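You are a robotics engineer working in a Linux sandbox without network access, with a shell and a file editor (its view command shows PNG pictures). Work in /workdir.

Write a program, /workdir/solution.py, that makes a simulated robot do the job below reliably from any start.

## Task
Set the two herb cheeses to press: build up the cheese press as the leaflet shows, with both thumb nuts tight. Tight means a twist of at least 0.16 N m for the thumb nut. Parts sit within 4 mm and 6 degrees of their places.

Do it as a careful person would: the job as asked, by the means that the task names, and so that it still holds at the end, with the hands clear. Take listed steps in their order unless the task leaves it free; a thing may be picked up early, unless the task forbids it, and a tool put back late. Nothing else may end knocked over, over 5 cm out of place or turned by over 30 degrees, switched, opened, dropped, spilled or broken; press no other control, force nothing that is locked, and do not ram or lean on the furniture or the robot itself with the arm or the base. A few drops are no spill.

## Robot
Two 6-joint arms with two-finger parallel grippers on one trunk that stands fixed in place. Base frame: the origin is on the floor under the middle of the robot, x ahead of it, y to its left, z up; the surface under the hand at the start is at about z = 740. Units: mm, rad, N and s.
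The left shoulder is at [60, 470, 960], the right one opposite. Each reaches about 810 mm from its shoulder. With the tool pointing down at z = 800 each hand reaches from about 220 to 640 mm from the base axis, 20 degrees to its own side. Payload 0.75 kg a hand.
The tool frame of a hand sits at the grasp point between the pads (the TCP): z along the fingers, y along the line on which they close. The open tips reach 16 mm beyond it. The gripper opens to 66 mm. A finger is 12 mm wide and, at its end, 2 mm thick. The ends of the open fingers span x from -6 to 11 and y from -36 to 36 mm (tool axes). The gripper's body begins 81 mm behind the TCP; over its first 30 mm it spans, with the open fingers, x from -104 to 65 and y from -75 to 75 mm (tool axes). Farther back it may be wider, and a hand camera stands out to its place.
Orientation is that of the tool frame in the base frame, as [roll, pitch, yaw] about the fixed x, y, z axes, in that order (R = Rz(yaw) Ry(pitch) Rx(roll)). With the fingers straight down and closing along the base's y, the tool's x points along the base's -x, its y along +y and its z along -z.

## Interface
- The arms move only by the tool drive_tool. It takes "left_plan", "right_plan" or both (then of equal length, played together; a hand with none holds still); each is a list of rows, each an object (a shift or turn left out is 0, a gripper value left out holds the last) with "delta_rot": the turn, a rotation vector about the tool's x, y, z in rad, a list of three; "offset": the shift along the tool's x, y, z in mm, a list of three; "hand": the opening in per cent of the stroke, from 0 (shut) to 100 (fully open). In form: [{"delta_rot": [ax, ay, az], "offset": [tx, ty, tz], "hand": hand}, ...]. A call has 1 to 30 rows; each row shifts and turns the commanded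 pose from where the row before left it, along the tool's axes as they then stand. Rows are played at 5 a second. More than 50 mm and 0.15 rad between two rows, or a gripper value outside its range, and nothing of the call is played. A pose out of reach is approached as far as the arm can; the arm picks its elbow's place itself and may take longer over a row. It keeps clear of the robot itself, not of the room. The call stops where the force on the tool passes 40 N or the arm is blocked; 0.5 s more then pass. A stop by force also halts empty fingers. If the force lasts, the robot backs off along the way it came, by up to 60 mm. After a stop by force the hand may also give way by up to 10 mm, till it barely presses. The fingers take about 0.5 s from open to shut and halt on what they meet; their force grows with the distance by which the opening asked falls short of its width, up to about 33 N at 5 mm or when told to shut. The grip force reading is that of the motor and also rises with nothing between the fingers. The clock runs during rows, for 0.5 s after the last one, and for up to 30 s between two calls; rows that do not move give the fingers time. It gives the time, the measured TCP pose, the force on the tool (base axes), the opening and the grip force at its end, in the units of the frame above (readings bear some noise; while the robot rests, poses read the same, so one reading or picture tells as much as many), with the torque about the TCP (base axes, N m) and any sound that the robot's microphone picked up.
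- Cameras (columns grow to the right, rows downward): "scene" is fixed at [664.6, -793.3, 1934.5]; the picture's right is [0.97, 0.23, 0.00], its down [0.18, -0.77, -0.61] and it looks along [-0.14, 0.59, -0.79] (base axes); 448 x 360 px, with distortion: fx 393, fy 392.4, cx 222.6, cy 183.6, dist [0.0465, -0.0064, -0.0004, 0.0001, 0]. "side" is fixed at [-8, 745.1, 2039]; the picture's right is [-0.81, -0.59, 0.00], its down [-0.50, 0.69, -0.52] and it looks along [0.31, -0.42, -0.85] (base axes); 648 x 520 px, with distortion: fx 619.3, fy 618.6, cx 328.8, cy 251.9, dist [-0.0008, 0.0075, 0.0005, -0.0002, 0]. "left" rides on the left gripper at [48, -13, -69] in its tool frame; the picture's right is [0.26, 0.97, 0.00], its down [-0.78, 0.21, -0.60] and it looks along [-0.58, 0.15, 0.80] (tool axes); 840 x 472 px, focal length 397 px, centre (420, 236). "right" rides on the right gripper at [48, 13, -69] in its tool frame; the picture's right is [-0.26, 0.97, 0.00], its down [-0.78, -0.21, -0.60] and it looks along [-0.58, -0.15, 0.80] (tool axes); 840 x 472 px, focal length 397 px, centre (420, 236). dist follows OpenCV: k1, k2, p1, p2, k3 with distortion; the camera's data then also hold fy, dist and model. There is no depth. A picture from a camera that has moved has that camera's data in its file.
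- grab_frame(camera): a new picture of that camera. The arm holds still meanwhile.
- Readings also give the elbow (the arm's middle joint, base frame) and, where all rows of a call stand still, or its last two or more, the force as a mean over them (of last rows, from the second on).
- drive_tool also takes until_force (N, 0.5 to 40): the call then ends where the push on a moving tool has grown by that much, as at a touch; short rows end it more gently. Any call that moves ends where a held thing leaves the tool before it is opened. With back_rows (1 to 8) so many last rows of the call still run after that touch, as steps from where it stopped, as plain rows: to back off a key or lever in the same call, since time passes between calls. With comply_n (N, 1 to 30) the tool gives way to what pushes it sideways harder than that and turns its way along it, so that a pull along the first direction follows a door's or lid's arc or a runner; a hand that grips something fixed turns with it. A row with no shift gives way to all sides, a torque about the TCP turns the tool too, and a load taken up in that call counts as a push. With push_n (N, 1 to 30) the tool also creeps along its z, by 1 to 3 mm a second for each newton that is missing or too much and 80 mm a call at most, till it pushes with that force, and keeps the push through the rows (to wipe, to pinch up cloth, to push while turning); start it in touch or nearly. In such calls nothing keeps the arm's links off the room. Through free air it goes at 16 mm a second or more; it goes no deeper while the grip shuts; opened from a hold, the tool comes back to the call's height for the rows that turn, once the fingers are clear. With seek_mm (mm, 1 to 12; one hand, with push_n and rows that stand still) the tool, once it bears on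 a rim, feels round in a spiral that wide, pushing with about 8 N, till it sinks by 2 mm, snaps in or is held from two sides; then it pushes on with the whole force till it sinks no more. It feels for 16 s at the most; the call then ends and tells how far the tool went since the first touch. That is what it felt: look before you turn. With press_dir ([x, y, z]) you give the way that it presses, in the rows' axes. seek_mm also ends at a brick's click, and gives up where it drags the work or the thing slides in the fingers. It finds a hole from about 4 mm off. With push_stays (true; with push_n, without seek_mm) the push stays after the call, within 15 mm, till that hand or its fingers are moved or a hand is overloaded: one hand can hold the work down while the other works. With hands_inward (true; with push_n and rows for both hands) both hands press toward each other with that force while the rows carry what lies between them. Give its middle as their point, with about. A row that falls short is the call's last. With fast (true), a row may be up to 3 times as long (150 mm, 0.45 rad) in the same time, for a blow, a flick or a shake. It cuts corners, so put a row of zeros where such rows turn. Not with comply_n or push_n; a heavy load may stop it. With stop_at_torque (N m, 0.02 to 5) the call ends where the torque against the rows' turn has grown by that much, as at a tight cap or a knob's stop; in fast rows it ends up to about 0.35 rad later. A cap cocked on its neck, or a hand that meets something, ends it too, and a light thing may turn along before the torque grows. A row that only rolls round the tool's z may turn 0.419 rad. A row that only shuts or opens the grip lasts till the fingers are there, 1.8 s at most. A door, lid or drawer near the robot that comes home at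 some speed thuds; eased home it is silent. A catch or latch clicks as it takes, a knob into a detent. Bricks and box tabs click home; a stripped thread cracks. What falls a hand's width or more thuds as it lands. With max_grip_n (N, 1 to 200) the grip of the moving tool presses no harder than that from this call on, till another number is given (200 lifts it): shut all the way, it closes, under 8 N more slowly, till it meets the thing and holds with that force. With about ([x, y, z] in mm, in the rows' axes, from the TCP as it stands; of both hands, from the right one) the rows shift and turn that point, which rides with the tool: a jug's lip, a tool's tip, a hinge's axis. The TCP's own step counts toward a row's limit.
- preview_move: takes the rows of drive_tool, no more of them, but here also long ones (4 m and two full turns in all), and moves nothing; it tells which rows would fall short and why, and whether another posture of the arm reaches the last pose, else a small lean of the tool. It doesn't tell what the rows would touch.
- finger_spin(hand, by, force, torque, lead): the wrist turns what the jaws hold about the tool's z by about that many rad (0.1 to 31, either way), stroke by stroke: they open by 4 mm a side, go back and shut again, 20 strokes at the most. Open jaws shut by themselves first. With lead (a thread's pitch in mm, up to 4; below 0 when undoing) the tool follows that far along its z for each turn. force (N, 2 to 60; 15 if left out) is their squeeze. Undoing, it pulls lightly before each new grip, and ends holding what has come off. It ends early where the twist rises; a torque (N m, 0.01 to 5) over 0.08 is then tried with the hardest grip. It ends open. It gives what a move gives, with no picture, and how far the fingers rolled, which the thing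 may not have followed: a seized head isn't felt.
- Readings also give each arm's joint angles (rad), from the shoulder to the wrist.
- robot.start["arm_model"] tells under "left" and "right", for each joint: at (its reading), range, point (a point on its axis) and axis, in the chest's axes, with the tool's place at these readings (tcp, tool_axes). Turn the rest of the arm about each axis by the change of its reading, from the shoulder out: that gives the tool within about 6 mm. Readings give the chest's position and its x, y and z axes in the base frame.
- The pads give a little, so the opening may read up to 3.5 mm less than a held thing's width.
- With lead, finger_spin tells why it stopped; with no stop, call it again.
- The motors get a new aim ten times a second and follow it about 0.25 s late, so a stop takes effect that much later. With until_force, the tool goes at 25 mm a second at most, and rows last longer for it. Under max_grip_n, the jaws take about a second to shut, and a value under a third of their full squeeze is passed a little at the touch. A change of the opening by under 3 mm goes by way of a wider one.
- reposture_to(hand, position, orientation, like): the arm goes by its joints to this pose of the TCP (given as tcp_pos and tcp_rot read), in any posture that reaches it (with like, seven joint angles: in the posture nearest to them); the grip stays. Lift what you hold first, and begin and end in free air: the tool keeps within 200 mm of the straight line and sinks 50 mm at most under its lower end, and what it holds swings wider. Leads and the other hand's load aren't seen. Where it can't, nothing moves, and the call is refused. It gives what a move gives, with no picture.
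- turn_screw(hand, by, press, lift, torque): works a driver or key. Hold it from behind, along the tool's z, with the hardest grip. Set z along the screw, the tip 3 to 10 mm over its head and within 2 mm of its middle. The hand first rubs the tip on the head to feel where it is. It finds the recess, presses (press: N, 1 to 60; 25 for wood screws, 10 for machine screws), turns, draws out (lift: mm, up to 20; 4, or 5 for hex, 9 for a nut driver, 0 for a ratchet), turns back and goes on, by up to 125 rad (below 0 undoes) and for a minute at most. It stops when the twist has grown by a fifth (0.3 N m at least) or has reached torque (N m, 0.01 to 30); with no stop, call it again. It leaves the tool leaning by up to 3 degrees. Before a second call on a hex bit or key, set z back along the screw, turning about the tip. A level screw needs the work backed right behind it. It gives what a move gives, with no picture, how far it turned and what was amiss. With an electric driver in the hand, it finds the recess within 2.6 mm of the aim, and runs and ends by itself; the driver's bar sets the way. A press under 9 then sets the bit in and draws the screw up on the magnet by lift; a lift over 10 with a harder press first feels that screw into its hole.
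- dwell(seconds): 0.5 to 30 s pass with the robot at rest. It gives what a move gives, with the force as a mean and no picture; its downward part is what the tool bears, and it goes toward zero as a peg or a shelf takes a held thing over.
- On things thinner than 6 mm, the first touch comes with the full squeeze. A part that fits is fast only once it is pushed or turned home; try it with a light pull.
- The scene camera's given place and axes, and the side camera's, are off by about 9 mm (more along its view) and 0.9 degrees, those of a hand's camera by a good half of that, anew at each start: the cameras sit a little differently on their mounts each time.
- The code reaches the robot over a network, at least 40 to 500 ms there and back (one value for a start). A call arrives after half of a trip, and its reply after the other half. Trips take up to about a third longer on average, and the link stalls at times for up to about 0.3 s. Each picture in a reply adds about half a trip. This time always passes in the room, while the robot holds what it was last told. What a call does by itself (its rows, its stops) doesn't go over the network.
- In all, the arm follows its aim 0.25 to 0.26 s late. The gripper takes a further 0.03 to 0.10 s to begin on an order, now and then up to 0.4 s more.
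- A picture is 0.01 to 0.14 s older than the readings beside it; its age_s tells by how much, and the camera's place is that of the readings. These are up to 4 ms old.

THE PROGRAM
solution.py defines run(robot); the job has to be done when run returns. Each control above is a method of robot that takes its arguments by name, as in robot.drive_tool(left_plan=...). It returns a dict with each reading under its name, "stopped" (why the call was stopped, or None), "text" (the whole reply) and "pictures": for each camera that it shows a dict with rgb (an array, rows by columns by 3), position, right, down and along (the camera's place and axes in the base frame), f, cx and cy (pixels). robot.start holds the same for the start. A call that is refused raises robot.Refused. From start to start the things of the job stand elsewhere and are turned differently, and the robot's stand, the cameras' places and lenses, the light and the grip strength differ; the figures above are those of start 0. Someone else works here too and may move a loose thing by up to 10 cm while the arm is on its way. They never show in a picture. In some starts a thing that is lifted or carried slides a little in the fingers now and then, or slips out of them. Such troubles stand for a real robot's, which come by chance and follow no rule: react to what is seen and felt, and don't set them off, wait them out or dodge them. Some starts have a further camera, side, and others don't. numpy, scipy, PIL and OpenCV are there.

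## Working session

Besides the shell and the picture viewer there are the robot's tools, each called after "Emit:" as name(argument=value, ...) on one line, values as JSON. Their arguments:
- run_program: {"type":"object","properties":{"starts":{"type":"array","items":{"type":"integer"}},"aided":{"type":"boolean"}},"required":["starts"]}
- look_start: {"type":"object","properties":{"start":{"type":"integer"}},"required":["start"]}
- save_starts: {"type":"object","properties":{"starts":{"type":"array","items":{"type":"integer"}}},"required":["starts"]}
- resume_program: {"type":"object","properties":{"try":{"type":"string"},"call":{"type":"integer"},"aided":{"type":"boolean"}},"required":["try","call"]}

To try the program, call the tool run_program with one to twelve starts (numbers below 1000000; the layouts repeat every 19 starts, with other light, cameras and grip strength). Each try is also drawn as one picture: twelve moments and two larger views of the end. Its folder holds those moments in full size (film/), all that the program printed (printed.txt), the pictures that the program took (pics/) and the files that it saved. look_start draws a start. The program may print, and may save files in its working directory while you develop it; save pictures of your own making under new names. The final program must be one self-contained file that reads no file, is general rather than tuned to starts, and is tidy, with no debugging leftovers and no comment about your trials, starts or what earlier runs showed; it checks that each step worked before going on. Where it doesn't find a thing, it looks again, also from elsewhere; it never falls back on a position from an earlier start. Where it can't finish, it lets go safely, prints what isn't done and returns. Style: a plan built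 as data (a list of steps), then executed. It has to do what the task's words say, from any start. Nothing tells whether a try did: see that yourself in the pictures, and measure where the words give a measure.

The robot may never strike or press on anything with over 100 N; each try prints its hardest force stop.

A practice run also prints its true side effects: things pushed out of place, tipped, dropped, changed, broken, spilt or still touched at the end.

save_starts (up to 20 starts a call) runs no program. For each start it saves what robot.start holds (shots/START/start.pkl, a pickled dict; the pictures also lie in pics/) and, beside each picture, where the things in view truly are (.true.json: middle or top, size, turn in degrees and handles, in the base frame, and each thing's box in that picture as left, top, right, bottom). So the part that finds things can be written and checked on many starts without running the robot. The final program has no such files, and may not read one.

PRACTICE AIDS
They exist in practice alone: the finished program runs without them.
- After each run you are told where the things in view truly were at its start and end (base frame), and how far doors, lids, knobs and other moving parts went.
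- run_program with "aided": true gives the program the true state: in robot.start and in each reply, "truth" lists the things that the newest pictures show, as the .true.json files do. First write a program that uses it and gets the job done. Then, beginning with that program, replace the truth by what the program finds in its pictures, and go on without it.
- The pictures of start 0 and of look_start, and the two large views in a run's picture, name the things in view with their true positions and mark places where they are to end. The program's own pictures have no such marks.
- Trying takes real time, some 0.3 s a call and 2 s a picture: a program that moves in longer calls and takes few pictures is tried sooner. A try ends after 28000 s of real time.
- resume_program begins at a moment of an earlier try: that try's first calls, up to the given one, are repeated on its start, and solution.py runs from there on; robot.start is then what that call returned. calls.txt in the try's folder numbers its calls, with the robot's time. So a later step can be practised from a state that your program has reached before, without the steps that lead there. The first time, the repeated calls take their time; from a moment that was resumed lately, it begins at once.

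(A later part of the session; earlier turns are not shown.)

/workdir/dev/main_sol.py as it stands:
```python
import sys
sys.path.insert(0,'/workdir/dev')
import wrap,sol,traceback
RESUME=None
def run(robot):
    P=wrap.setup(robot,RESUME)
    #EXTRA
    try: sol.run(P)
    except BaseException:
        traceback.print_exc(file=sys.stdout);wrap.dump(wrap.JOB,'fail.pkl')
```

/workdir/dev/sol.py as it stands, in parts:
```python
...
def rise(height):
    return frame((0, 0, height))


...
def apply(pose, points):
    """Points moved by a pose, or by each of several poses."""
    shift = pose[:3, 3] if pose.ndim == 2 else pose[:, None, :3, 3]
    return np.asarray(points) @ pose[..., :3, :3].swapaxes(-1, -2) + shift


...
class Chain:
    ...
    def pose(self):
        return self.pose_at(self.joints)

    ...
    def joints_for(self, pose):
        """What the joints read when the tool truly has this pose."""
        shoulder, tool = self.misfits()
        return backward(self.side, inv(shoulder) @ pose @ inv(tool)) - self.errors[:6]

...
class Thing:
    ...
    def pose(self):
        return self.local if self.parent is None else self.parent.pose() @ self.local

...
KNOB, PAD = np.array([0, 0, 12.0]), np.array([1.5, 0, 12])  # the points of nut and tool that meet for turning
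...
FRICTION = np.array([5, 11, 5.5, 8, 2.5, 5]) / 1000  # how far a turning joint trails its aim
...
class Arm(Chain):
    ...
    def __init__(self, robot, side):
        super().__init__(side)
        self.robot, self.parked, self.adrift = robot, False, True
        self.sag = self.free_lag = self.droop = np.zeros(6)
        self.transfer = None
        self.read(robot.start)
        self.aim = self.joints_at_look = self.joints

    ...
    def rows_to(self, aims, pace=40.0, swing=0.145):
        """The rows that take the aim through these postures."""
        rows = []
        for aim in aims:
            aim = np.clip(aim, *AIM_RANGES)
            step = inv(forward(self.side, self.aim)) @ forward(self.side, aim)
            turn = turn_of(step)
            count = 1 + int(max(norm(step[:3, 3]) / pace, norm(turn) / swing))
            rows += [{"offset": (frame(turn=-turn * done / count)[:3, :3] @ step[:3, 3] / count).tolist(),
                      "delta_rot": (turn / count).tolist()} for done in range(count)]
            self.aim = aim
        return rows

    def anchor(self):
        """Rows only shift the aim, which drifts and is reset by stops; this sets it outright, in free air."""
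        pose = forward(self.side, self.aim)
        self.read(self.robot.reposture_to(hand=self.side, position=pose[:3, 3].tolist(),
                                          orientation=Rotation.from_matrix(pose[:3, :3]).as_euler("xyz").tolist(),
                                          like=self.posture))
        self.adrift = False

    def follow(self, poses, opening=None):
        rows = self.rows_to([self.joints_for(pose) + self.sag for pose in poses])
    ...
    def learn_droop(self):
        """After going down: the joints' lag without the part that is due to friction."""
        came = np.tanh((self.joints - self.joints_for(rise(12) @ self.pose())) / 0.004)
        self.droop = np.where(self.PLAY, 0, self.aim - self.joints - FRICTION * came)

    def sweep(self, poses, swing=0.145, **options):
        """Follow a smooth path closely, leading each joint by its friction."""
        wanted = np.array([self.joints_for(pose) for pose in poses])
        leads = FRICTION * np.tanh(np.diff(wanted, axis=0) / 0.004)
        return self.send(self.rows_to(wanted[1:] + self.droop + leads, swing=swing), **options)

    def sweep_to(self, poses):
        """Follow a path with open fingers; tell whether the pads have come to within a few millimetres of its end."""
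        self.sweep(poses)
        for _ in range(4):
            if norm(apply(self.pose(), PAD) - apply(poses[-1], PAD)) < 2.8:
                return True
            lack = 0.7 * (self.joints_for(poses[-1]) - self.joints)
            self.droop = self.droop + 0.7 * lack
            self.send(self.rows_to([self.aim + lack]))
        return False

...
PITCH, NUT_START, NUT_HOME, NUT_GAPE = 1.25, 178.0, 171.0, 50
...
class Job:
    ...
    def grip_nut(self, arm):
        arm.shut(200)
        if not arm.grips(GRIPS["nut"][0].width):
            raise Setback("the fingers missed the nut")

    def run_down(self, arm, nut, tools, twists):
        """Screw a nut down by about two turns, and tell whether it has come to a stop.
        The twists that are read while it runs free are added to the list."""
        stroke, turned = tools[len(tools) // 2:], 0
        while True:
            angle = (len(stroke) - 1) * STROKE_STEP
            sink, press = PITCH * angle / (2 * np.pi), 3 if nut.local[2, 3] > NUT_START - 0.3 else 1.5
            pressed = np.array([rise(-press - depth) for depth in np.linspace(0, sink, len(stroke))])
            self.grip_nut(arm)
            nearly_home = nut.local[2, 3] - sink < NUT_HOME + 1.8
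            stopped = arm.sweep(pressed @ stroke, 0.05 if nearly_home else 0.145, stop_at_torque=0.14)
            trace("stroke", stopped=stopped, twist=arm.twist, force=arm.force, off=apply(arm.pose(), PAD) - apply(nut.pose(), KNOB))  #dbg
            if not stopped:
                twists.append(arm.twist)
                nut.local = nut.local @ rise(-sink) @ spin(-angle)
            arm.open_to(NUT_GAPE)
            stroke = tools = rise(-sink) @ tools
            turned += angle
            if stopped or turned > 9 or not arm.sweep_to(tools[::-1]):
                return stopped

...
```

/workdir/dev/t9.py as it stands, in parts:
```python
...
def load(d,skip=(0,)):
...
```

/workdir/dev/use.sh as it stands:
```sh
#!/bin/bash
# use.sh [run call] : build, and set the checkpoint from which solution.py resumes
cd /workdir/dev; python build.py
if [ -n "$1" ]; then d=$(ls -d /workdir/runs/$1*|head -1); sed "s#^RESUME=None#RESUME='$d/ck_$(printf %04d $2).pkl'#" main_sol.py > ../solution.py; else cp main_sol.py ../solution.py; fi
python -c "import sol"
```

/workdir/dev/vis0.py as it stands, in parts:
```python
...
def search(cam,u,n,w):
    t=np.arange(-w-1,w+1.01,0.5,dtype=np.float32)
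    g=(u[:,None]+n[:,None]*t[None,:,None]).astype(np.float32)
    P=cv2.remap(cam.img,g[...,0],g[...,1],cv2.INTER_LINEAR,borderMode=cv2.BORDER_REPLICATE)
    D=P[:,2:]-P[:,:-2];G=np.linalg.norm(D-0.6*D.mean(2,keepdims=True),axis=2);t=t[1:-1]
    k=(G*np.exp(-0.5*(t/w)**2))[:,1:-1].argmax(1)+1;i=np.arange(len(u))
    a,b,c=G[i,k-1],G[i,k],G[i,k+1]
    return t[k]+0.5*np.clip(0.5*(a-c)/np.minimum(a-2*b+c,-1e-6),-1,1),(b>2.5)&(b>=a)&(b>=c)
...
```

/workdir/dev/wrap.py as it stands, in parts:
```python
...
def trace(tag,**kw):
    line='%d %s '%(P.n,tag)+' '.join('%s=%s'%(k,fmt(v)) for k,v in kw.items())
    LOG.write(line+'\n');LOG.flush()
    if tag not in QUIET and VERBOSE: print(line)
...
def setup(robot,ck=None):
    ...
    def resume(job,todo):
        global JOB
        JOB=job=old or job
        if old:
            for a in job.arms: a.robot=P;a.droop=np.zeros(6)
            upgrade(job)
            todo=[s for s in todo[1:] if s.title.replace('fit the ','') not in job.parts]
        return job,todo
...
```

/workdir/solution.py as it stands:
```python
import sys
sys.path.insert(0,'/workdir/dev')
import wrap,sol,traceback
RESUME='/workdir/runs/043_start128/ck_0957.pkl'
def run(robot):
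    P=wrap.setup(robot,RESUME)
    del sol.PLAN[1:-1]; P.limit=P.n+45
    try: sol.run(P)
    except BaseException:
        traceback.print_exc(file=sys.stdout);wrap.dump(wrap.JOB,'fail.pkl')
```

```bash
cd /workdir/dev; python - <<'E'
import sys; sys.path.insert(0,'/workdir/dev'); from edit import *
sub('f_arm',
("""        self.sag = self.free_lag = self.droop = np.zeros(6)
""","""        self.sag = self.free_lag = self.droop = self.drag = np.zeros(6)
"""),
("""            self.aim = aim
        return rows
""","""            self.aim, self.drag = aim, np.clip(self.drag + aim - self.aim, -FRICTION, FRICTION)
        return rows
"""),
("""        self.adrift = False

    def follow""","""        self.adrift, self.drag = False, self.drag * (1, 1, 1, 0, 0, 0)

    def follow"""),
("""        \"\"\"After going down: the joints' lag without the part that is due to friction.\"\"\"
        came = np.tanh((self.joints - self.joints_for(rise(12) @ self.pose())) / 0.004)
        self.droop = np.where(self.PLAY, 0, self.aim - self.joints - FRICTION * came)
""","""        \"\"\"Note the joints' lag without their drag, the part of it that is due to friction.\"\"\"
        self.droop = np.where(self.PLAY, 0, self.aim - self.joints - self.drag)
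"""),
("""    def sweep_to(self, poses):""","""    def bear_on(self, poses):
        \"\"\"Follow a path by short steps while pressing down, and the harder if the pads begin to rise.\"\"\"
        level, press = apply(self.pose(), PAD)[2], 5
        for step in zip(poses, poses[1:]):
            self.sweep(rise(-press) @ np.array(step))
            trace("bear", press=float(press), risen=apply(self.pose(), PAD)[2] - level, force=self.force)  #dbg
            press = min(press + 2 * max(apply(self.pose(), PAD)[2] - level - 0.3, 0), 14)

    def sweep_to(self, poses):"""))
sub('g_job',
("""            sink, press = PITCH * angle / (2 * np.pi), 3 if nut.local[2, 3] > NUT_START - 0.3 else 1.5
            pressed = np.array([rise(-press - depth) for depth in np.linspace(0, sink, len(stroke))])
            self.grip_nut(arm)
            nearly_home = nut.local[2, 3] - sink < NUT_HOME + 1.8
            stopped = arm.sweep(pressed @ stroke, 0.05 if nearly_home else 0.145, stop_at_torque=0.14)
""","""            sink, fresh = PITCH * angle / (2 * np.pi), nut.local[2, 3] > NUT_START - 0.6
            path = np.array([rise(-depth - (3 if fresh else 1.5)) for depth in np.linspace(0, sink, len(stroke))]) @ stroke
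            self.grip_nut(arm)
            if fresh and not turned:  # till its thread takes, the nut would be lifted off by a rising hand
                arm.bear_on(path[:6])
                path = path[min(5, len(path) - 1):]
            nearly_home = nut.local[2, 3] - sink < NUT_HOME + 1.8
            stopped = arm.sweep(path, 0.05 if nearly_home else 0.145, stop_at_torque=0.14)
"""))
E
sed -i 's/a.robot=P;a.droop=np.zeros(6)/a.robot=P;a.droop=a.drag=np.zeros(6)/' wrap.py
grep -h " nut sighting" /workdir/runs/04[03]_*/trace.txt | awk '{gsub(/\]/,"",$NF); if ($NF>177) printf "%s ", $NF}'; echo
./use.sh 043_start128 957; sed -i 's/#EXTRA/del sol.PLAN[1:-1]/' ../solution.py; cd /workdir/runs/043_start120;  awk '/step name=fit the bar/{f=1} f' trace.txt | grep -v -E " (lower|lift|q) " | cut -c1-230 | head -70
```

```text
178.83 178.83 177.41 178.96 178.57 178.72 178.30 178.40 178.95 178.96 178.57 178.93 178.52 178.76 178.22 178.66 178.90 178.48 178.46 178.16 178.22 178.72 178.28 178.67 178.28 178.71 178.58 178.77 178.80 180.15 178.39 178.65 178.46 178.87 178.77 178.17 178.54 178.88 
476 step name=fit the bar t=738.60 cpu=65.29 wall=434.04
476 plan arm=right cost=3.43 direct=True tilt=-12.00 slant=(0 0 0) at=[560.24 -498.10 740.00] lie=0.32 grip=((0 0 6) 0 32 0.00 False)
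479 hover sighting=(0.55 0.87 1.00 0.99 54.95) moved=[-0.09 0.06 0.02]
486 hover sighting=(0.56 0.87 1.00 1.00 57.50) moved=[-0.11 0.14 -0.00]
494 down short=-1.04
495 shut opening=31.00
497 STOPPED why=stopped in row 16 (right hand): the held thing left the tool; the commanded pose is now th
497 SETBACK why=the right arm stopped short (stopped in row 16 (right hand): the held thing left the tool; the commanded pose is now the measured one)
506 guess start=[446.51 -54.83 852.02] at=[465.93 -62.17 842.98] axis=[-0.10 0.29 0.95] sighting=(0.94 0.22 0.42 0.42 -46.20) gain=-75.25
506 guess start=[568.25 -389.86 740.00] at=[506.65 -355.11 754.82] axis=[0.00 0.11 0.99] sighting=(2.20 0.06 0.22 0.06 -362.85) gain=-381.45
506 guess start=[560.58 -445.48 740.00] at=[560.54 -444.98 748.17] axis=[-0.00 0.00 1.00] sighting=(2.51 0.81 1.00 0.77 191.60) gain=204.60
506 guess start=[552.68 -439.40 758.00] at=[560.49 -445.01 748.15] axis=[-0.00 0.00 1.00] sighting=(2.50 0.83 1.00 0.77 200.40) gain=211.40
506 guess start=[556.82 -454.27 758.00] at=[560.51 -445.07 748.19] axis=[-0.00 0.00 1.00] sighting=(2.50 0.82 1.00 0.77 198.40) gain=215.60
506 guess start=[555.95 -749.95 758.00] at=[548.92 -721.80 778.44] axis=[-0.05 -0.15 0.99] sighting=(0.62 0.09 1.00 0.10 -27.20) gain=-6.20
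506 guess start=[562.04 -765.85 740.00] at=[551.17 -747.23 773.88] axis=[0.07 -0.13 0.99] sighting=(0.58 0.05 1.00 0.00 -28.80) gain=-38.20
506 guess start=[303.34 -773.21 740.00] at=[327.56 -763.33 763.33] axis=[0.18 0.01 0.98] sighting=(0.38 0.48 0.89 0.57 1.05) gain=12.05
506 examined spot=[568.25 -389.86 750.00] found=[560.49 -445.01 748.15] axis=[-0.00 0.00 1.00]
506 plan arm=right cost=3.54 direct=True tilt=12.00 slant=(0 0 0) at=[560.51 -445.03 740.15] lie=0.17 grip=((0 0 6) 0 32 0.00 False)
510 hover sighting=(0.47 0.88 1.00 0.88 47.35) moved=[-0.03 -0.09 0.58]
517 hover sighting=(0.53 0.92 1.00 1.00 57.20) moved=[-0.08 0.06 -0.19]
526 down short=-0.82
527 shut opening=31.20
529 STOPPED why=stopped in row 10 (right hand): the held thing left the tool; the commanded pose is now th
529 SETBACK why=the right arm stopped short (stopped in row 10 (right hand): the held thing left the tool; the commanded pose is now the measured one)
538 guess start=[446.94 -54.22 852.00] at=[462.82 -45.66 836.82] axis=[0.11 0.31 0.94] sighting=(0.62 0.52 0.12 0.12 -17.45) gain=-35.40
538 guess start=[566.01 -401.27 740.00] at=[473.95 -363.85 758.02] axis=[-0.01 -0.03 1.00] sighting=(1.52 0.04 0.35 0.04 -229.95) gain=-241.40
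538 guess start=[551.41 -444.32 740.00] at=[550.32 -442.81 751.41] axis=[0.01 0.02 1.00] sighting=(2.57 0.84 1.00 0.77 210.00) gain=182.25
538 guess start=[555.38 -442.42 758.00] at=[550.32 -442.79 751.44] axis=[0.02 0.02 1.00] sighting=(2.57 0.86 1.00 0.77 220.00) gain=223.00
538 guess start=[370.09 -778.10 740.00] at=[386.91 -762.74 767.93] axis=[-0.32 0.07 0.94] sighting=(0.74 0.35 0.98 0.07 -6.45) gain=3.70
538 guess start=[432.84 -754.34 758.00] at=[420.22 -763.40 761.90] axis=[-0.45 0.01 0.89] sighting=(0.92 0.11 0.98 0.10 -31.60) gain=-33.45
538 guess start=[564.12 -767.26 740.00] at=[551.06 -746.13 773.85] axis=[-0.01 -0.12 0.99] sighting=(0.76 0.05 0.99 0.00 -40.15) gain=-50.15
538 guess start=[557.37 -752.41 758.00] at=[548.21 -734.49 779.28] axis=[0.01 -0.04 1.00] sighting=(0.77 0.09 0.90 0.08 -45.50) gain=-52.70
538 guess start=[543.78 -455.03 758.00] at=[550.28 -442.83 751.41] axis=[0.02 0.02 1.00] sighting=(2.57 0.84 1.00 0.77 212.00) gain=208.25
538 guess start=[436.37 -650.12 758.00] at=[420.48 -662.10 750.69] axis=[-0.01 0.15 0.99] sighting=(1.30 0.19 0.98 0.51 7.30) gain=5.05
538 examined spot=[566.01 -401.27 750.00] found=None axis=None
545 guess start=[446.94 -54.22 852.00] at=[443.63 -50.22 847.93] axis=[0.22 0.62 0.75] sighting=(2.37 0.19 0.17 0.16 -299.35) gain=-454.85
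545 guess start=[446.94 -54.22 740.00] at=[422.39 -57.74 772.27] axis=[-0.25 0.05 0.97] sighting=(1.40 0.26 0.01 0.01 -174.65) gain=-183.90
545 examined spot=[446.94 -54.22 852.00] found=None axis=None
554 guess start=[446.94 -54.22 852.00] at=[456.14 -46.84 808.06] axis=[-0.12 0.36 0.93] sighting=(0.53 0.70 0.81 0.81 5.70) gain=-18.25
554 guess start=[542.48 -439.99 740.00] at=[540.22 -461.28 752.19] axis=[0.02 0.02 1.00] sighting=(2.48 0.25 0.90 0.72 90.85) gain=92.20
554 guess start=[544.02 -440.32 758.00] at=[550.34 -443.25 751.21] axis=[0.03 0.01 1.00] sighting=(2.44 0.87 1.00 0.88 204.25) gain=232.85
554 guess start=[546.67 -456.17 758.00] at=[550.35 -443.25 751.18] axis=[0.03 0.01 1.00] sighting=(2.44 0.85 1.00 0.88 196.00) gain=208.90
554 guess start=[553.29 -755.54 758.00] at=[550.61 -758.58 774.75] axis=[0.08 0.14 0.99] sighting=(1.68 0.09 0.98 0.17 -69.00) gain=-57.75
554 guess start=[562.84 -775.34 740.00] at=[551.26 -758.65 774.36] axis=[0.03 0.14 0.99] sighting=(1.66 0.09 0.99 0.18 -63.55) gain=-50.15
554 guess start=[421.64 -847.99 758.00] at=[424.32 -848.50 769.61] axis=[0.03 0.01 1.00] sighting=(1.00 0.27 1.00 0.07 -7.85) gain=-2.85
554 guess start=[569.60 -786.65 758.00] at=[569.43 -750.34 784.76] axis=[-0.10 0.15 0.98] sighting=(1.65 0.09 0.92 0.11 -78.15) gain=-61.55
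554 guess start=[412.40 -896.20 740.00] at=[405.77 -890.04 768.96] axis=[0.04 -0.12 0.99] sighting=(1.00 0.21 0.98 0.12 -12.90) gain=-7.90
554 guess start=[431.21 -857.13 740.00] at=[443.39 -857.54 754.22] axis=[0.04 -0.05 1.00] sighting=(1.00 0.10 1.00 0.07 -21.65) gain=-20.65
554 examined spot=[542.48 -439.99 766.00] found=None axis=None
577 guess start=[446.94 -54.22 852.00] at=[446.94 -54.22 860.00] axis=[-0.00 -0.00 1.00] sighting=(0.00 0.00 0.00 0.00 0.00) gain=0.00
577 guess start=[522.97 -767.83 740.00] at=[512.08 -762.49 753.27] axis=[-0.03 0.07 1.00] sighting=(2.58 0.00 1.00 0.01 -163.15) gain=-154.15
577 guess start=[564.62 -850.48 740.00] at=[563.25 -855.39 753.13] axis=[-0.02 0.03 1.00] sighting=(2.40 0.04 1.00 0.06 -129.50) gain=-124.50
577 guess start=[556.32 -789.20 758.00] at=[561.35 -787.19 752.63] axis=[-0.02 -0.04 1.00] sighting=(2.61 0.07 0.97 0.03 -146.70) gain=-148.30
577 guess start=[673.14 -874.40 740.00] at=[663.41 -859.37 761.51] axis=[-0.16 0.10 0.98] sighting=(2.03 0.05 0.98 0.04 -112.30) gain=-104.90
577 guess start=[523.33 -796.57 740.00] at=[524.05 -795.15 747.70] axis=[0.00 0.00 1.00] sighting=(2.66 0.04 0.91 0.03 -183.35) gain=-173.35
577 guess start=[516.82 -805.58 758.00] at=[522.27 -786.62 751.40] axis=[-0.04 -0.04 1.00] sighting=(2.65 0.04 0.90 0.04 -185.90) gain=-174.50
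577 guess start=[754.60 -670.84 740.00] at=[750.72 -673.25 754.94] axis=[-0.00 0.55 0.84] sighting=(1.85 0.06 0.93 0.41 -83.60) gain=-75.60
577 guess start=[744.41 -676.97 758.00] at=[742.31 -673.16 754.98] axis=[-0.00 0.55 0.83] sighting=(1.91 0.18 0.92 0.42 -81.20) gain=-77.20
577 guess start=[544.06 -448.10 758.00] at=[549.06 -449.19 757.68] axis=[-0.05 0.07 1.00] sighting=(0.40 0.73 0.79 0.77 13.70) gain=21.90
577 examined spot=[522.97 -767.83 748.00] found=None axis=None
610 SETBACK why=a bar is nowhere to be seen
617 guess start=[446.79 -54.08 851.96] at=[448.52 -102.13 818.82] axis=[0.16 0.18 0.97] sighting=(0.95 0.12 0.12 0.11 -150.15) gain=-223.00
617 guess start=[446.79 -54.08 740.00] at=[426.19 -64.85 773.78] axis=[-0.00 0.05 1.00] sighting=(0.97 0.18 0.00 0.00 -170.15) gain=-189.10
617 examined spot=[446.79 -54.08 851.96] found=None axis=None
649 guess start=[446.79 -54.08 851.96] at=[449.78 -65.43 822.75] axis=[-0.07 0.32 0.95] sighting=(0.58 0.61 0.77 0.77 2.30) gain=-8.30
649 guess start=[542.14 -442.94 740.00] at=[550.27 -443.27 751.31] axis=[0.02 0.01 1.00] sighting=(2.44 0.89 1.00 0.84 212.85) gain=211.00
649 guess start=[541.02 -440.35 758.00] at=[550.51 -443.06 751.27] axis=[0.04 0.01 1.00] sighting=(2.44 0.87 1.00 0.86 202.20) gain=214.95
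649 guess start=[527.40 -768.11 740.00] at=[517.29 -767.61 764.94] axis=[0.05 0.14 0.99] sighting=(1.60 0.15 0.87 0.10 -67.70) gain=-70.50
649 guess start=[545.79 -457.66 758.00] at=[550.52 -443.06 751.30] axis=[0.04 0.01 1.00] sighting=(2.44 0.89 1.00 0.86 210.80) gain=210.55
649 guess start=[564.36 -773.18 740.00] at=[553.25 -761.16 769.73] axis=[0.03 0.12 0.99] sighting=(1.70 0.08 0.98 0.13 -68.95) gain=-69.95
```

Emit:
resume_program(try="043_start128", call=957, aided=true)

```text
start 128: the program ran to its end; ended at 2252 s after 296 calls; force stops 0; side effects: none; picture: runs/045_start128/film.png
truly, at the start (base frame, mm): cheese press base middle [497.0, -17.0, 830.0], turned -94.0 degrees; whey tray middle [341.0, 217.0, 751.0], turned -81.0 degrees; draining grid middle [658.0, 172.0, 757.0], turned 92.0 degrees; pressing bar middle [686.0, -440.0, 748.0], turned -2.0 degrees; cheese mould middle [572.0, 414.0, 770.0], turned -35.0 degrees; herb cheese middle [321.0, -349.0, 763.0], turned 146.0 degrees; wooden follower middle [661.0, -254.0, 760.0], turned 162.0 degrees; press spring middle [272.0, -136.0, 758.0], turned -90.0 degrees; brass washer middle [317.0, -492.0, 743.0], turned -69.0 degrees; cheese mould middle [463.0, 320.0, 770.0], turned -17.0 degrees; herb cheese middle [375.0, -47.0, 763.0], turned 126.0 degrees; wooden follower middle [559.0, -575.0, 760.0], turned 73.0 degrees; press spring middle [277.0, -497.0, 758.0], turned 2.0 degrees; brass washer middle [565.0, -275.0, 743.0], turned 150.0 degrees; thumb nut middle [639.0, -106.0, 749.0], turned 96.0 degrees; thumb nut middle [464.0, -456.0, 749.0], turned 121.0 degrees
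truly, at the end (base frame, mm): cheese press base middle [497.0, -16.0, 830.0], turned -94.0 degrees; whey tray middle [497.0, -16.0, 764.0], turned 87.0 degrees; draining grid middle [496.0, -16.0, 774.0], turned 86.0 degrees; pressing bar middle [497.0, -17.0, 860.0], turned 87.0 degrees; cheese mould middle [500.0, 27.0, 792.0], turned -145.0 degrees; wooden follower middle [501.0, 27.0, 832.0], turned -169.0 degrees; press spring middle [490.0, -121.0, 886.0], turned -141.0 degrees; brass washer middle [503.0, 89.0, 907.0], turned 176.0 degrees; cheese mould middle [494.0, -58.0, 792.0], turned 133.0 degrees; herb cheese middle [500.0, 28.0, 789.0], turned -23.0 degrees; wooden follower middle [494.0, -59.0, 832.0], turned -14.0 degrees; press spring middle [502.0, 89.0, 886.0], turned -128.0 degrees; brass washer middle [491.0, -121.0, 907.0], turned 163.0 degrees; thumb nut middle [503.0, 88.0, 920.0], turned -65.0 degrees; thumb nut middle [490.0, -121.0, 920.0], turned 166.0 degrees; lollipop middle [360.0, 765.0, 780.0], turned -90.0 degrees
Setback while trying to tighten the second nut: the fingers missed the nut
Setback while trying to tighten the second nut: the nut is not seen on its rod
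The second nut is tight: 0.25 N m beyond its free run.
The cheeses are set to press.
```

```bash
cd /workdir/runs/045_start128; grep -v -E " (lower|guess) " trace.txt | sed 's/side=left //' | cut -c1-220 | head -48; grep -E " (bear|stroke|arc|plan|placed|seat) " trace.txt | cut -c1-150 | tail -32
```

```text
957 arc arm=left n=20 tilt=12.00
958 q side=right joints=[-172.18 -327.28 1974.46 -26.72 1501.20 -6.74] lag=[-1.78 -13.25 -3.88 0.10 -3.16 2.40] pad=[316.02 -514.59 1030.53] force=[1.90 -0.70 0.40]
959 q joints=[-684.62 733.71 697.30 -82.84 1495.73 118.72] lag=[1.78 -17.34 5.59 -3.44 -12.35 6.47] pad=[507.66 90.40 976.16] force=[-1.30 1.30 1.10]
961 nut sighting=(0.61 0.85 1.00 0.92 49.10) at=[104.72 0.14 178.87]
962 q joints=[-684.45 732.40 716.92 -88.67 1481.50 125.63] lag=[1.60 -16.03 -14.03 2.40 1.88 -0.43] pad=[507.03 89.76 971.29] force=[-1.60 1.20 -0.60]
963 q joints=[-682.02 735.18 767.10 -91.33 1432.20 132.83] lag=[4.86 -29.40 -0.02 4.20 -2.37 1.00] pad=[508.56 89.67 954.66] force=[3.10 -3.40 1.50]
964 q joints=[-681.77 730.28 807.63 -87.05 1405.28 136.95] lag=[6.22 -42.16 3.79 -0.46 -9.44 2.10] pad=[507.59 91.90 944.84] force=[5.80 -4.60 0.40]
965 q joints=[-681.26 712.87 850.79 -86.33 1366.89 131.45] lag=[5.13 -43.26 7.43 0.37 -12.78 -4.12] pad=[507.53 92.55 941.84] force=[6.30 -5.00 1.40]
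966 q joints=[-681.65 713.68 852.50 -84.37 1359.95 129.16] lag=[5.54 -39.19 8.71 -1.63 -13.70 -1.68] pad=[508.47 92.01 941.06] force=[4.80 -2.80 1.50]
967 q joints=[-681.23 713.34 862.89 -85.04 1347.00 130.72] lag=[5.11 -39.34 10.86 -0.99 -12.80 -3.05] pad=[508.95 91.76 938.24] force=[4.30 -4.00 1.00]
968 q joints=[-681.45 713.73 871.20 -84.94 1338.23 130.22] lag=[5.32 -40.01 16.49 -1.14 -17.70 -2.33] pad=[508.92 91.64 935.55] force=[4.30 -3.00 0.50]
969 q joints=[-680.83 713.88 896.86 -85.81 1315.50 131.06] lag=[4.68 -40.18 2.53 -0.32 -6.64 -2.98] pad=[508.42 92.35 927.65] force=[5.50 -4.50 0.90]
970 q joints=[-681.60 707.16 907.58 -88.50 1310.68 129.45] lag=[5.45 -33.45 -8.19 2.37 -1.82 -1.37] pad=[506.90 92.32 928.11] force=[-0.20 -0.60 0.40]
971 q joints=[-670.70 707.65 911.31 -119.51 1302.55 274.89] lag=[2.76 -14.09 -15.47 -4.19 1.03 4.85] pad=[507.83 91.91 927.09] force=[0.50 -0.80 1.60]
971 bear press=5.00 risen=-1.02 force=[0.50 -0.80 1.60]
972 q joints=[-660.53 712.66 902.48 -149.28 1316.18 415.35] lag=[2.11 -9.12 -20.45 -2.59 1.65 8.45] pad=[507.23 92.43 927.01] force=[-4.80 3.60 0.20]
972 bear press=5.00 risen=-1.10 force=[-4.80 3.60 0.20]
973 q joints=[-652.94 720.83 888.82 -171.19 1330.31 558.10] lag=[3.54 -5.58 -27.21 -7.05 8.56 7.94] pad=[507.35 92.46 926.73] force=[-4.40 3.10 -0.90]
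973 bear press=5.00 risen=-1.38 force=[-4.40 3.10 -0.90]
974 q joints=[-644.40 738.29 857.84 -196.67 1359.90 699.19] lag=[3.30 -7.80 -23.83 -5.61 6.68 6.74] pad=[507.50 92.09 926.51] force=[-4.20 3.20 -0.80]
974 bear press=5.00 risen=-1.61 force=[-4.20 3.20 -0.80]
975 q joints=[-636.66 752.91 828.86 -217.06 1389.51 836.04] lag=[2.99 -3.23 -29.96 -6.48 11.25 6.99] pad=[507.62 92.41 927.25] force=[-3.70 2.30 0.60]
975 bear press=5.00 risen=-0.86 force=[-3.70 2.30 0.60]
976 q joints=[-620.36 888.49 562.08 -275.45 1620.66 1352.88] lag=[4.48 -6.94 -27.28 -2.70 4.35 2.01] pad=[505.70 90.59 931.12] force=[-6.20 4.60 -1.60]
976 stroke stopped=False twist=0.01 force=[-6.20 4.60 -1.60] off=[-2.37 -0.63 0.16]
977 SOUND l=heard: thud
977 q joints=[-620.48 889.96 557.93 -275.55 1623.48 1352.99] lag=[4.60 -8.41 -23.14 -2.60 1.53 1.90] pad=[505.70 90.48 931.52] force=[-5.10 4.40 -0.80]
978 q joints=[-753.35 895.37 535.34 133.44 1635.75 -1230.19] lag=[-5.61 -6.90 -24.33 1.76 5.71 -7.97] pad=[509.33 93.61 935.09] force=[-5.00 5.40 -1.80]
979 q joints=[-753.77 913.37 509.09 129.81 1654.24 -1232.92] lag=[-6.90 -14.13 -9.18 1.44 -7.64 -7.31] pad=[508.58 92.87 932.35] force=[-5.40 5.00 -2.30]
980 q joints=[-755.35 922.49 509.94 131.58 1643.35 -1238.57] lag=[-5.31 -23.25 -10.03 -0.32 3.25 -1.66] pad=[509.61 91.15 926.97] force=[6.30 -4.70 3.80]
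980 SETBACK why=the fingers missed the nut
981 q joints=[-755.45 921.14 493.83 129.68 1660.64 -1238.57] lag=[-5.22 -21.90 6.08 1.58 -14.04 -1.66] pad=[508.57 91.44 932.44] force=[-4.80 5.90 -1.00]
981 arc arm=left n=20 tilt=12.00
982 q joints=[-688.42 753.38 708.81 -88.44 1485.68 124.71] lag=[5.87 -40.17 0.74 1.21 -6.35 1.99] pad=[506.06 87.62 961.61] force=[2.50 -2.60 -0.20]
984 nut sighting=(0.61 0.07 0.00 0.00 -102.85) at=[104.71 0.14 178.22]
984 SETBACK why=the nut is not seen on its rod
985 q joints=[-756.46 519.67 1156.81 -37.98 1388.57 -346.60] lag=[-4.01 -36.82 -0.91 0.91 -4.29 -1.17] pad=[434.11 116.03 947.57] force=[2.60 -1.40 0.40]
987 q joints=[-341.60 722.97 897.45 -417.68 1512.24 1659.73] lag=[3.34 -3.03 -32.11 -1.26 10.59 2.88] pad=[548.38 212.64 930.93] force=[-5.10 1.50 0.10]
989 q joints=[-749.32 395.78 1376.74 115.10 958.51 2720.43] lag=[-7.12 -33.15 -1.10 5.93 -5.15 4.31] pad=[482.24 111.52 962.45] force=[3.00 -4.30 0.60]
990 examined spot=[508.07 91.19 750.00] found=None axis=None
991 q joints=[-165.83 -55.69 1749.21 2.02 1278.16 1073.38] lag=[368.87 -300.97 229.83 -73.43 203.38 -1020.67] pad=[434.58 416.61 1018.54] force=[3.10 0.10 -0.20]
992 q joints=[195.99 -343.47 1979.53 -69.22 1481.26 57.70] lag=[7.05 -13.19 -0.49 -2.19 0.28 -4.99] pad=[316.29 514.11 1032.91] force=[2.40 0.10 1.50]
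993 q side=right joints=[470.76 254.56 1354.27 -162.80 1312.68 -1619.04] lag=[400.02 363.27 -416.49 -80.44 -118.95 -1008.64] pad=[505.54 -278.90 1021.70] force=[-3.50 -1.50 -0.80]
994 q side=right joints=[866.97 633.36 946.80 -239.11 1199.41 -2624.78] lag=[3.80 -15.53 -9.02 -4.12 -5.68 -2.90] pad=[487.32 -37.15 974.48] force=[-3.30 -3.10 -0.80]
996 q side=right joints=[1091.00 95.90 1783.19 -28.69 1196.44 -95.93] lag=[4.15 -27.96 1.87 2.23 -2.30 6.61] pad=[243.32 -122.83 953.99] force=[1.60 2.60 -0.70]
998 q side=right joints=[1263.61 465.01 1230.75 -123.28 1469.40 1658.99] lag=[4.86 -7.47 -20.04 -0.56 3.02 6.82] pad=[227.10 -12.46 957.01] force=[-1.60 -4.80 -1.40]
1000 q side=right joints=[892.34 424.30 1315.19 32.68 1455.10 -1643.79] lag=[-33.98 -37.67 6.47 15.51 -0.32 -262.19] pad=[347.58 -100.15 950.16] force=[2.70 3.20 -0.30]
1001 q side=right joints=[862.15 412.20 1333.14 47.67 1447.50 -1898.54] lag=[-3.79 -25.57 -11.49 0.52 7.28 -7.45] pad=[354.57 -108.67 950.65] force=[3.20 4.10 0.70]
974 bear press=5.00 risen=-1.61 force=[-4.20 3.20 -0.80]
975 bear press=5.00 risen=-0.86 force=[-3.70 2.30 0.60]
976 stroke stopped=False twist=0.01 force=[-6.20 4.60 -1.60] off=[-2.37 -0.63 0.16]
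981 arc arm=left n=20 tilt=12.00
1002 plan arm=left cost=12.52 direct=False tilt=49.00 slant=(0 0 0) at=[286.71 -60.50 758.21] lie=179.95 grip=((0 0 11) 0 31 0 True)
1040 plan arm=left cost=19.08 direct=True tilt=0.00 slant=(0 0 0) at=[539.18 191.59 755.99] lie=89.97 grip=((0 0 11) 3.14 31 0 True)
1077 placed short=0.13 error=[-0.04 -0.09 0.28] tilt=0.26
1086 seat sighting=(1.30 0.74 1.00 0.96 64.30) error=[-0.24 0.04 0.50] home=[104.76 0.04 178.50]
1086 arc arm=left n=20 tilt=12.00
1100 bear press=5.00 risen=0.33 force=[-2.50 3.60 0.10]
1101 bear press=5.07 risen=-0.12 force=[-5.10 5.10 -0.30]
1102 bear press=5.07 risen=-0.35 force=[-5.60 3.90 -0.40]
1103 bear press=5.07 risen=-0.39 force=[-4.60 3.00 0.20]
1104 bear press=5.07 risen=-0.36 force=[-3.90 3.10 -0.30]
1105 stroke stopped=False twist=0.08 force=[-4.90 3.20 0.30] off=[0.04 0.60 -2.94]
1110 stroke stopped=False twist=0.10 force=[-5.20 2.90 -0.10] off=[-0.58 -0.84 1.72]
1115 stroke stopped=False twist=0.08 force=[-4.70 5.20 0.70] off=[-0.23 -0.23 0.90]
1119 stroke stopped=False twist=0.06 force=[-5.70 5.30 1.30] off=[-0.36 -0.43 0.48]
1123 stroke stopped=False twist=0.02 force=[-0.20 1.20 3.00] off=[-0.06 -1.14 1.40]
1141 stroke stopped=False twist=0.11 force=[-4.40 2.70 1.20] off=[-0.21 0.06 -0.69]
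1146 stroke stopped=False twist=0.02 force=[-5.80 3.40 -0.70] off=[-0.48 -1.06 -0.80]
1151 stroke stopped=False twist=0.07 force=[-5.30 3.00 0.30] off=[-0.70 -0.19 -2.87]
1155 stroke stopped=False twist=0.07 force=[-6.90 4.70 -0.30] off=[-0.64 -0.44 -1.62]
1159 stroke stopped=False twist=0.07 force=[-4.90 4.50 0.90] off=[-1.05 -0.22 -0.79]
1175 stroke stopped=False twist=0.04 force=[-5.30 3.90 0.10] off=[0.68 1.58 -0.25]
1180 stroke stopped=False twist=0.11 force=[-6.40 4.70 -0.30] off=[-0.31 -0.20 -1.10]
1184 stroke stopped=False twist=0.04 force=[-0.40 1.00 -0.60] off=[-1.01 -0.20 -1.23]
1190 stroke stopped=False twist=0.03 force=[-5.10 3.50 0.80] off=[-0.95 -0.33 -0.46]
1195 stroke stopped=False twist=0.09 force=[-8.70 6.40 -0.20] off=[-1.20 -0.48 -1.05]
1214 stroke stopped=False twist=0.08 force=[-6.30 4.70 -0.30] off=[-0.20 0.51 -1.98]
1220 stroke stopped=False twist=0.07 force=[-6.60 3.80 0.20] off=[-0.35 0.32 -0.43]
1224 stroke stopped=True twist=-0.14 force=[-3.00 2.30 -2.80] off=[0.36 0.10 0.59]
```

```bash
cd /workdir/dev; cat > t84.py <<'E'
import glob,re,sys,pickle,os,numpy as np
for d in sorted(sum((glob.glob('/workdir/runs/'+g) for g in sys.argv[1:]),[])):
    if not os.path.exists(d+'/trace.txt'): continue
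    L=[l for l in open(d+'/trace.txt') if re.search(r'^\d+ (arc|nut|stroke) ',l)]
    for i,l in enumerate(L):
        if ' arc ' not in l: continue
        n=int(re.search(r'n=(\d+)',l)[1]);j=i+2
        while j<len(L) and ' stroke ' in L[j]: j+=1
        if j>=len(L) or ' nut ' not in L[j]: continue
        z=[float(L[k].split()[-1][:-1]) for k in (i+1,j)];k=j-i-2
        ang=((n-n//2-1)+(k-1)*(n-1))*7.5
        yaws=[]
        for m in (i+1,j):
            f=d+'/tr_%04d.pkl'%int(L[m].split()[0])
            if os.path.exists(f): yaws.append([(t['centre'][2],t['yaw']) for t in pickle.load(open(f,'rb')) if t['name'].endswith('nut')])
        print(d[-12:],l.split(' ',2)[2].strip(),'turned %d -> %.2f, seen %.2f, deficit %.2f'%(ang,ang/360*1.25,z[0]-z[1],ang/360*1.25-z[0]+z[1]),[re.search(r'twist=(\S+)',x)[1] for x in L[i+2:j]],yaws)
E
python t84.py '035_*' '040_*' '043_*' '044_*' '045_*'
```

```text
/035_start33 arm=right n=45 tilt=0.00 turned 825 -> 2.86, seen 2.73, deficit 0.13 ['0.10', '0.00', '0.11'] [[(927.0, 77.0), (927.0, 150.0)], [(927.0, 77.0), (925.0, 44.0)]]
/035_start33 arm=left n=20 tilt=12.00 turned 637 -> 2.21, seen 2.26, deficit -0.05 ['0.09', '0.10', '0.08', '0.08', '0.10'] [[(927.0, 77.0), (920.0, 144.0)], [(925.0, 160.0), (920.0, 144.0)]]
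/035_start34 arm=left n=15 tilt=31.00 turned 577 -> 2.01, seen 1.60, deficit 0.41 ['0.07', '0.08', '0.04', '0.09', '0.02', '0.07'] [[(928.0, -134.0), (927.0, -153.0)], [(925.0, 8.0), (927.0, -153.0)]]
/035_start34 arm=left n=45 tilt=0.00 turned 165 -> 0.57, seen 0.64, deficit -0.07 ['0.08'] [[(920.0, -125.0), (927.0, -153.0)], [(920.0, -125.0), (927.0, 43.0)]]
/035_start35 arm=right n=45 tilt=0.00 turned 825 -> 2.86, seen 2.87, deficit -0.01 ['0.05', '0.04', '0.10'] [[(927.0, -34.0), (927.0, 4.0)], [(927.0, -34.0), (925.0, -98.0)]]
/035_start35 arm=right n=17 tilt=31.00 turned 180 -> 0.62, seen 0.94, deficit -0.31 ['0.10', '0.07'] [[(927.0, -33.0), (920.0, 13.0)], [(927.0, 145.0), (920.0, 13.0)]]
/035_start36 arm=left n=18 tilt=22.00 turned 570 -> 1.98, seen 2.20, deficit -0.22 ['0.05', '0.08', '0.04', '0.06', '0.10'] [[(927.0, -56.0), (927.0, -178.0)], [(926.0, 91.0), (927.0, -178.0)]]
/035_start36 arm=left n=45 tilt=0.00 turned 825 -> 2.86, seen 3.16, deficit -0.30 ['0.04', '0.04', '0.09'] [[(920.0, -46.0), (927.0, -178.0)], [(920.0, -46.0), (925.0, 76.0)]]
040_start101 arm=right n=45 tilt=0.00 turned 825 -> 2.86, seen 2.72, deficit 0.14 ['0.04', '0.07', '0.04'] [[(927.0, -92.0), (927.0, -143.0)], [(925.0, 160.0), (927.0, -143.0)]]
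040_start101 arm=left n=21 tilt=12.00 turned 525 -> 1.82, seen 1.42, deficit 0.40 ['0.05', '0.10', '0.09', '0.10'] [[(920.0, -86.0), (927.0, -143.0)], [(920.0, -86.0), (926.0, 48.0)]]
040_start106 arm=right n=46 tilt=0.00 turned 840 -> 2.92, seen 2.68, deficit 0.24 ['0.10', '0.06', '0.06'] [[(927.0, -139.0), (927.0, 130.0)], [(927.0, -139.0), (925.0, 12.0)]]
040_start106 arm=left n=45 tilt=0.00 turned 825 -> 2.86, seen 2.67, deficit 0.19 ['0.06', '0.04', '0.05'] [[(927.0, -139.0), (920.0, 130.0)], [(925.0, 117.0), (920.0, 130.0)]]
040_start107 arm=right n=45 tilt=0.00 turned 825 -> 2.86, seen 2.72, deficit 0.14 ['0.06', '0.05', '0.11'] [[(927.0, -111.0), (927.0, -40.0)], [(927.0, -111.0), (925.0, -147.0)]]
040_start107 arm=left n=18 tilt=22.00 turned 570 -> 1.98, seen 1.81, deficit 0.17 ['0.09', '0.11', '0.06', '0.08', '0.03'] [[(927.0, -111.0), (920.0, -33.0)], [(926.0, 41.0), (920.0, -32.0)]]
040_start110 arm=left n=15 tilt=31.00 turned 577 -> 2.01, seen 1.82, deficit 0.19 ['0.04', '0.06', '0.01', '0.09', '0.10', '0.12'] [[(927.0, -108.0), (927.0, 156.0)], [(925.0, 30.0), (927.0, 156.0)]]
040_start110 arm=left n=45 tilt=0.00 turned 825 -> 2.86, seen 2.44, deficit 0.42 ['0.10', '0.07', '0.10'] [[(920.0, -100.0), (927.0, 156.0)], [(920.0, -100.0), (925.0, 57.0)]]
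040_start111 arm=right n=45 tilt=0.00 turned 825 -> 2.86, seen 2.82, deficit 0.04 ['0.07', '0.06', '0.05'] [[(927.0, -5.0), (927.0, 3.0)], [(927.0, -5.0), (925.0, -98.0)]]
040_start111 arm=right n=17 tilt=31.00 turned 540 -> 1.88, seen 1.98, deficit -0.10 ['0.02', '0.06', '0.04', '0.06', '0.08'] [[(927.0, -4.0), (920.0, 14.0)], [(926.0, 171.0), (920.0, 14.0)]]
040_start112 arm=left n=18 tilt=22.00 turned 570 -> 1.98, seen 2.08, deficit -0.10 ['0.09', '0.06', '0.08', '0.07', '0.05'] [[(927.0, -62.0), (927.0, -168.0)], [(926.0, 85.0), (927.0, -168.0)]]
040_start112 arm=left n=45 tilt=0.00 turned 825 -> 2.86, seen 2.56, deficit 0.30 ['0.06', '0.04', '0.08'] [[(920.0, -56.0), (927.0, -168.0)], [(920.0, -56.0), (925.0, 87.0)]]
040_start113 arm=left n=16 tilt=22.00 turned 615 -> 2.14, seen 2.37, deficit -0.23 ['0.09', '0.11', '0.05', '0.06', '0.05', '0.10'] [[(927.0, -24.0), (927.0, 68.0)], [(925.0, 71.0), (927.0, 69.0)]]
040_start113 arm=left n=45 tilt=0.00 turned 825 -> 2.86, seen 2.68, deficit 0.18 ['0.05', '0.04', '0.04'] [[(920.0, -18.0), (927.0, 69.0)], [(920.0, -18.0), (925.0, -34.0)]]
040_start114 arm=left n=16 tilt=22.00 turned 615 -> 2.14, seen 1.83, deficit 0.31 ['0.07', '0.06', '0.06', '0.08', '0.09', '0.10'] [[(927.0, 15.0), (927.0, -73.0)], [(927.0, 14.0), (925.0, 28.0)]]
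040_start114 arm=left n=45 tilt=0.00 turned 825 -> 2.86, seen 3.10, deficit -0.24 ['0.10', '0.08', '0.04'] [[(927.0, 14.0), (920.0, -66.0)], [(925.0, -90.0), (920.0, -66.0)]]
040_start115 arm=right n=16 tilt=31.00 turned 615 -> 2.14, seen 1.98, deficit 0.16 ['0.05', '0.07', '0.04', '0.07', '0.07', '0.10'] [[(927.0, 170.0), (927.0, -67.0)], [(925.0, -85.0), (927.0, -68.0)]]
040_start115 arm=right n=45 tilt=0.00 turned 825 -> 2.86, seen 2.93, deficit -0.07 ['0.04', '0.07', '0.05'] [[(920.0, 176.0), (927.0, -68.0)], [(920.0, 176.0), (925.0, -172.0)]]
043_start121 arm=right n=45 tilt=0.00 turned 825 -> 2.86, seen 2.63, deficit 0.23 ['0.07', '0.04', '0.07'] [[(927.0, 97.0), (927.0, -138.0)], [(925.0, -4.0), (927.0, -138.0)]]
043_start121 arm=left n=18 tilt=31.00 turned 570 -> 1.98, seen 2.11, deficit -0.13 ['0.05', '0.05', '0.07', '0.11', '0.11'] [[(920.0, 106.0), (927.0, -138.0)], [(920.0, 107.0), (926.0, 11.0)]]
043_start122 arm=right n=45 tilt=0.00 turned 825 -> 2.86, seen 3.13, deficit -0.27 ['0.10', '0.04', '0.05'] [[(927.0, -139.0), (927.0, 88.0)], [(925.0, 120.0), (927.0, 88.0)]]
043_start122 arm=left n=45 tilt=0.00 turned 825 -> 2.86, seen 2.63, deficit 0.23 ['0.09', '0.07', '0.06'] [[(920.0, -130.0), (927.0, 88.0)], [(920.0, -130.0), (925.0, -15.0)]]
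043_start123 arm=right n=45 tilt=0.00 turned 825 -> 2.86, seen 2.86, deficit 0.00 ['0.07', '0.03', '0.07'] [[(927.0, -54.0), (927.0, 0.0)], [(927.0, -53.0), (925.0, -104.0)]]
043_start123 arm=right n=17 tilt=22.00 turned 540 -> 1.88, seen 1.76, deficit 0.12 ['0.07', '0.07', '0.05', '0.13', '0.09'] [[(927.0, -53.0), (920.0, 10.0)], [(926.0, 123.0), (920.0, 10.0)]]
043_start124 arm=right n=19 tilt=12.00 turned 607 -> 2.11, seen 2.19, deficit -0.08 ['0.08', '0.09', '0.07', '0.07', '0.10'] [[(927.0, 129.0), (927.0, 66.0)], [(925.0, -115.0), (927.0, 66.0)]]
043_start124 arm=right n=45 tilt=0.00 turned 825 -> 2.86, seen 2.90, deficit -0.04 ['0.05', '0.05', '0.07'] [[(920.0, 133.0), (927.0, 66.0)], [(920.0, 133.0), (925.0, -38.0)]]
043_start125 arm=right n=45 tilt=0.00 turned 825 -> 2.86, seen 2.99, deficit -0.13 ['0.07', '0.04', '0.04'] [[(927.0, -147.0), (927.0, 129.0)], [(927.0, -147.0), (925.0, 24.0)]]
043_start125 arm=left n=45 tilt=0.00 turned 825 -> 2.86, seen 2.75, deficit 0.11 ['0.08', '0.04', '0.05'] [[(927.0, -147.0), (920.0, 137.0)], [(925.0, 108.0), (920.0, 137.0)]]
043_start126 arm=right n=45 tilt=0.00 turned 825 -> 2.86, seen 3.18, deficit -0.32 ['0.03', '0.06', '0.06'] [[(927.0, -111.0), (927.0, -41.0)], [(927.0, -111.0), (925.0, -148.0)]]
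043_start126 arm=left n=18 tilt=22.00 turned 570 -> 1.98, seen 1.96, deficit 0.02 ['0.10', '0.08', '0.10', '0.08', '0.10'] [[(927.0, -111.0), (920.0, -32.0)], [(926.0, 37.0), (920.0, -32.0)]]
043_start127 arm=right n=13 tilt=31.00 turned 585 -> 2.03, seen 2.12, deficit -0.09 ['0.09', '0.06', '0.07', '0.08', '0.03', '0.03', '0.04'] [[(928.0, -50.0), (927.0, -97.0)], [(925.0, 77.0), (927.0, -97.0)]]
043_start127 arm=left n=46 tilt=0.00 turned 840 -> 2.92, seen 2.78, deficit 0.14 ['0.06', '0.05', '0.08'] [[(920.0, -45.0), (927.0, -97.0)], [(920.0, -45.0), (925.0, 144.0)]]
043_start128 arm=right n=45 tilt=0.00 turned 825 -> 2.86, seen 2.78, deficit 0.08 ['0.09', '0.09', '0.09'] [[(927.0, 82.0), (927.0, 158.0)], [(927.0, 82.0), (925.0, 54.0)]]
043_start128 arm=left n=20 tilt=12.00 turned 67 -> 0.23, seen 0.60, deficit -0.37 ['0.05'] [[(927.0, 82.0), (920.0, 165.0)], [(9.0, 59.0), (920.0, 165.0)]]
043_start129 arm=left n=15 tilt=31.00 turned 577 -> 2.01, seen 1.96, deficit 0.05 ['0.06', '0.04', '0.06', '0.07', '0.04', '0.04'] [[(928.0, -109.0), (927.0, 141.0)], [(926.0, 36.0), (927.0, 141.0)]]
043_start129 arm=left n=45 tilt=0.00 turned 825 -> 2.86, seen 3.19, deficit -0.33 ['0.05', '0.09', '0.06'] [[(920.0, -101.0), (927.0, 142.0)], [(920.0, -101.0), (925.0, 35.0)]]
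044_start128 arm=left n=20 tilt=12.00 turned 637 -> 2.21, seen 2.18, deficit 0.03 ['0.04', '0.08', '0.05', '0.08', '0.05'] [[(927.0, 82.0), (920.0, 165.0)], [(925.0, 166.0), (920.0, 165.0)]]
045_start128 arm=left n=20 tilt=12.00 turned 637 -> 2.21, seen 2.14, deficit 0.07 ['0.08', '0.10', '0.08', '0.06', '0.02'] [[(927.0, -58.0), (920.0, 165.0)], [(925.0, 24.0), (920.0, 165.0)]]
```

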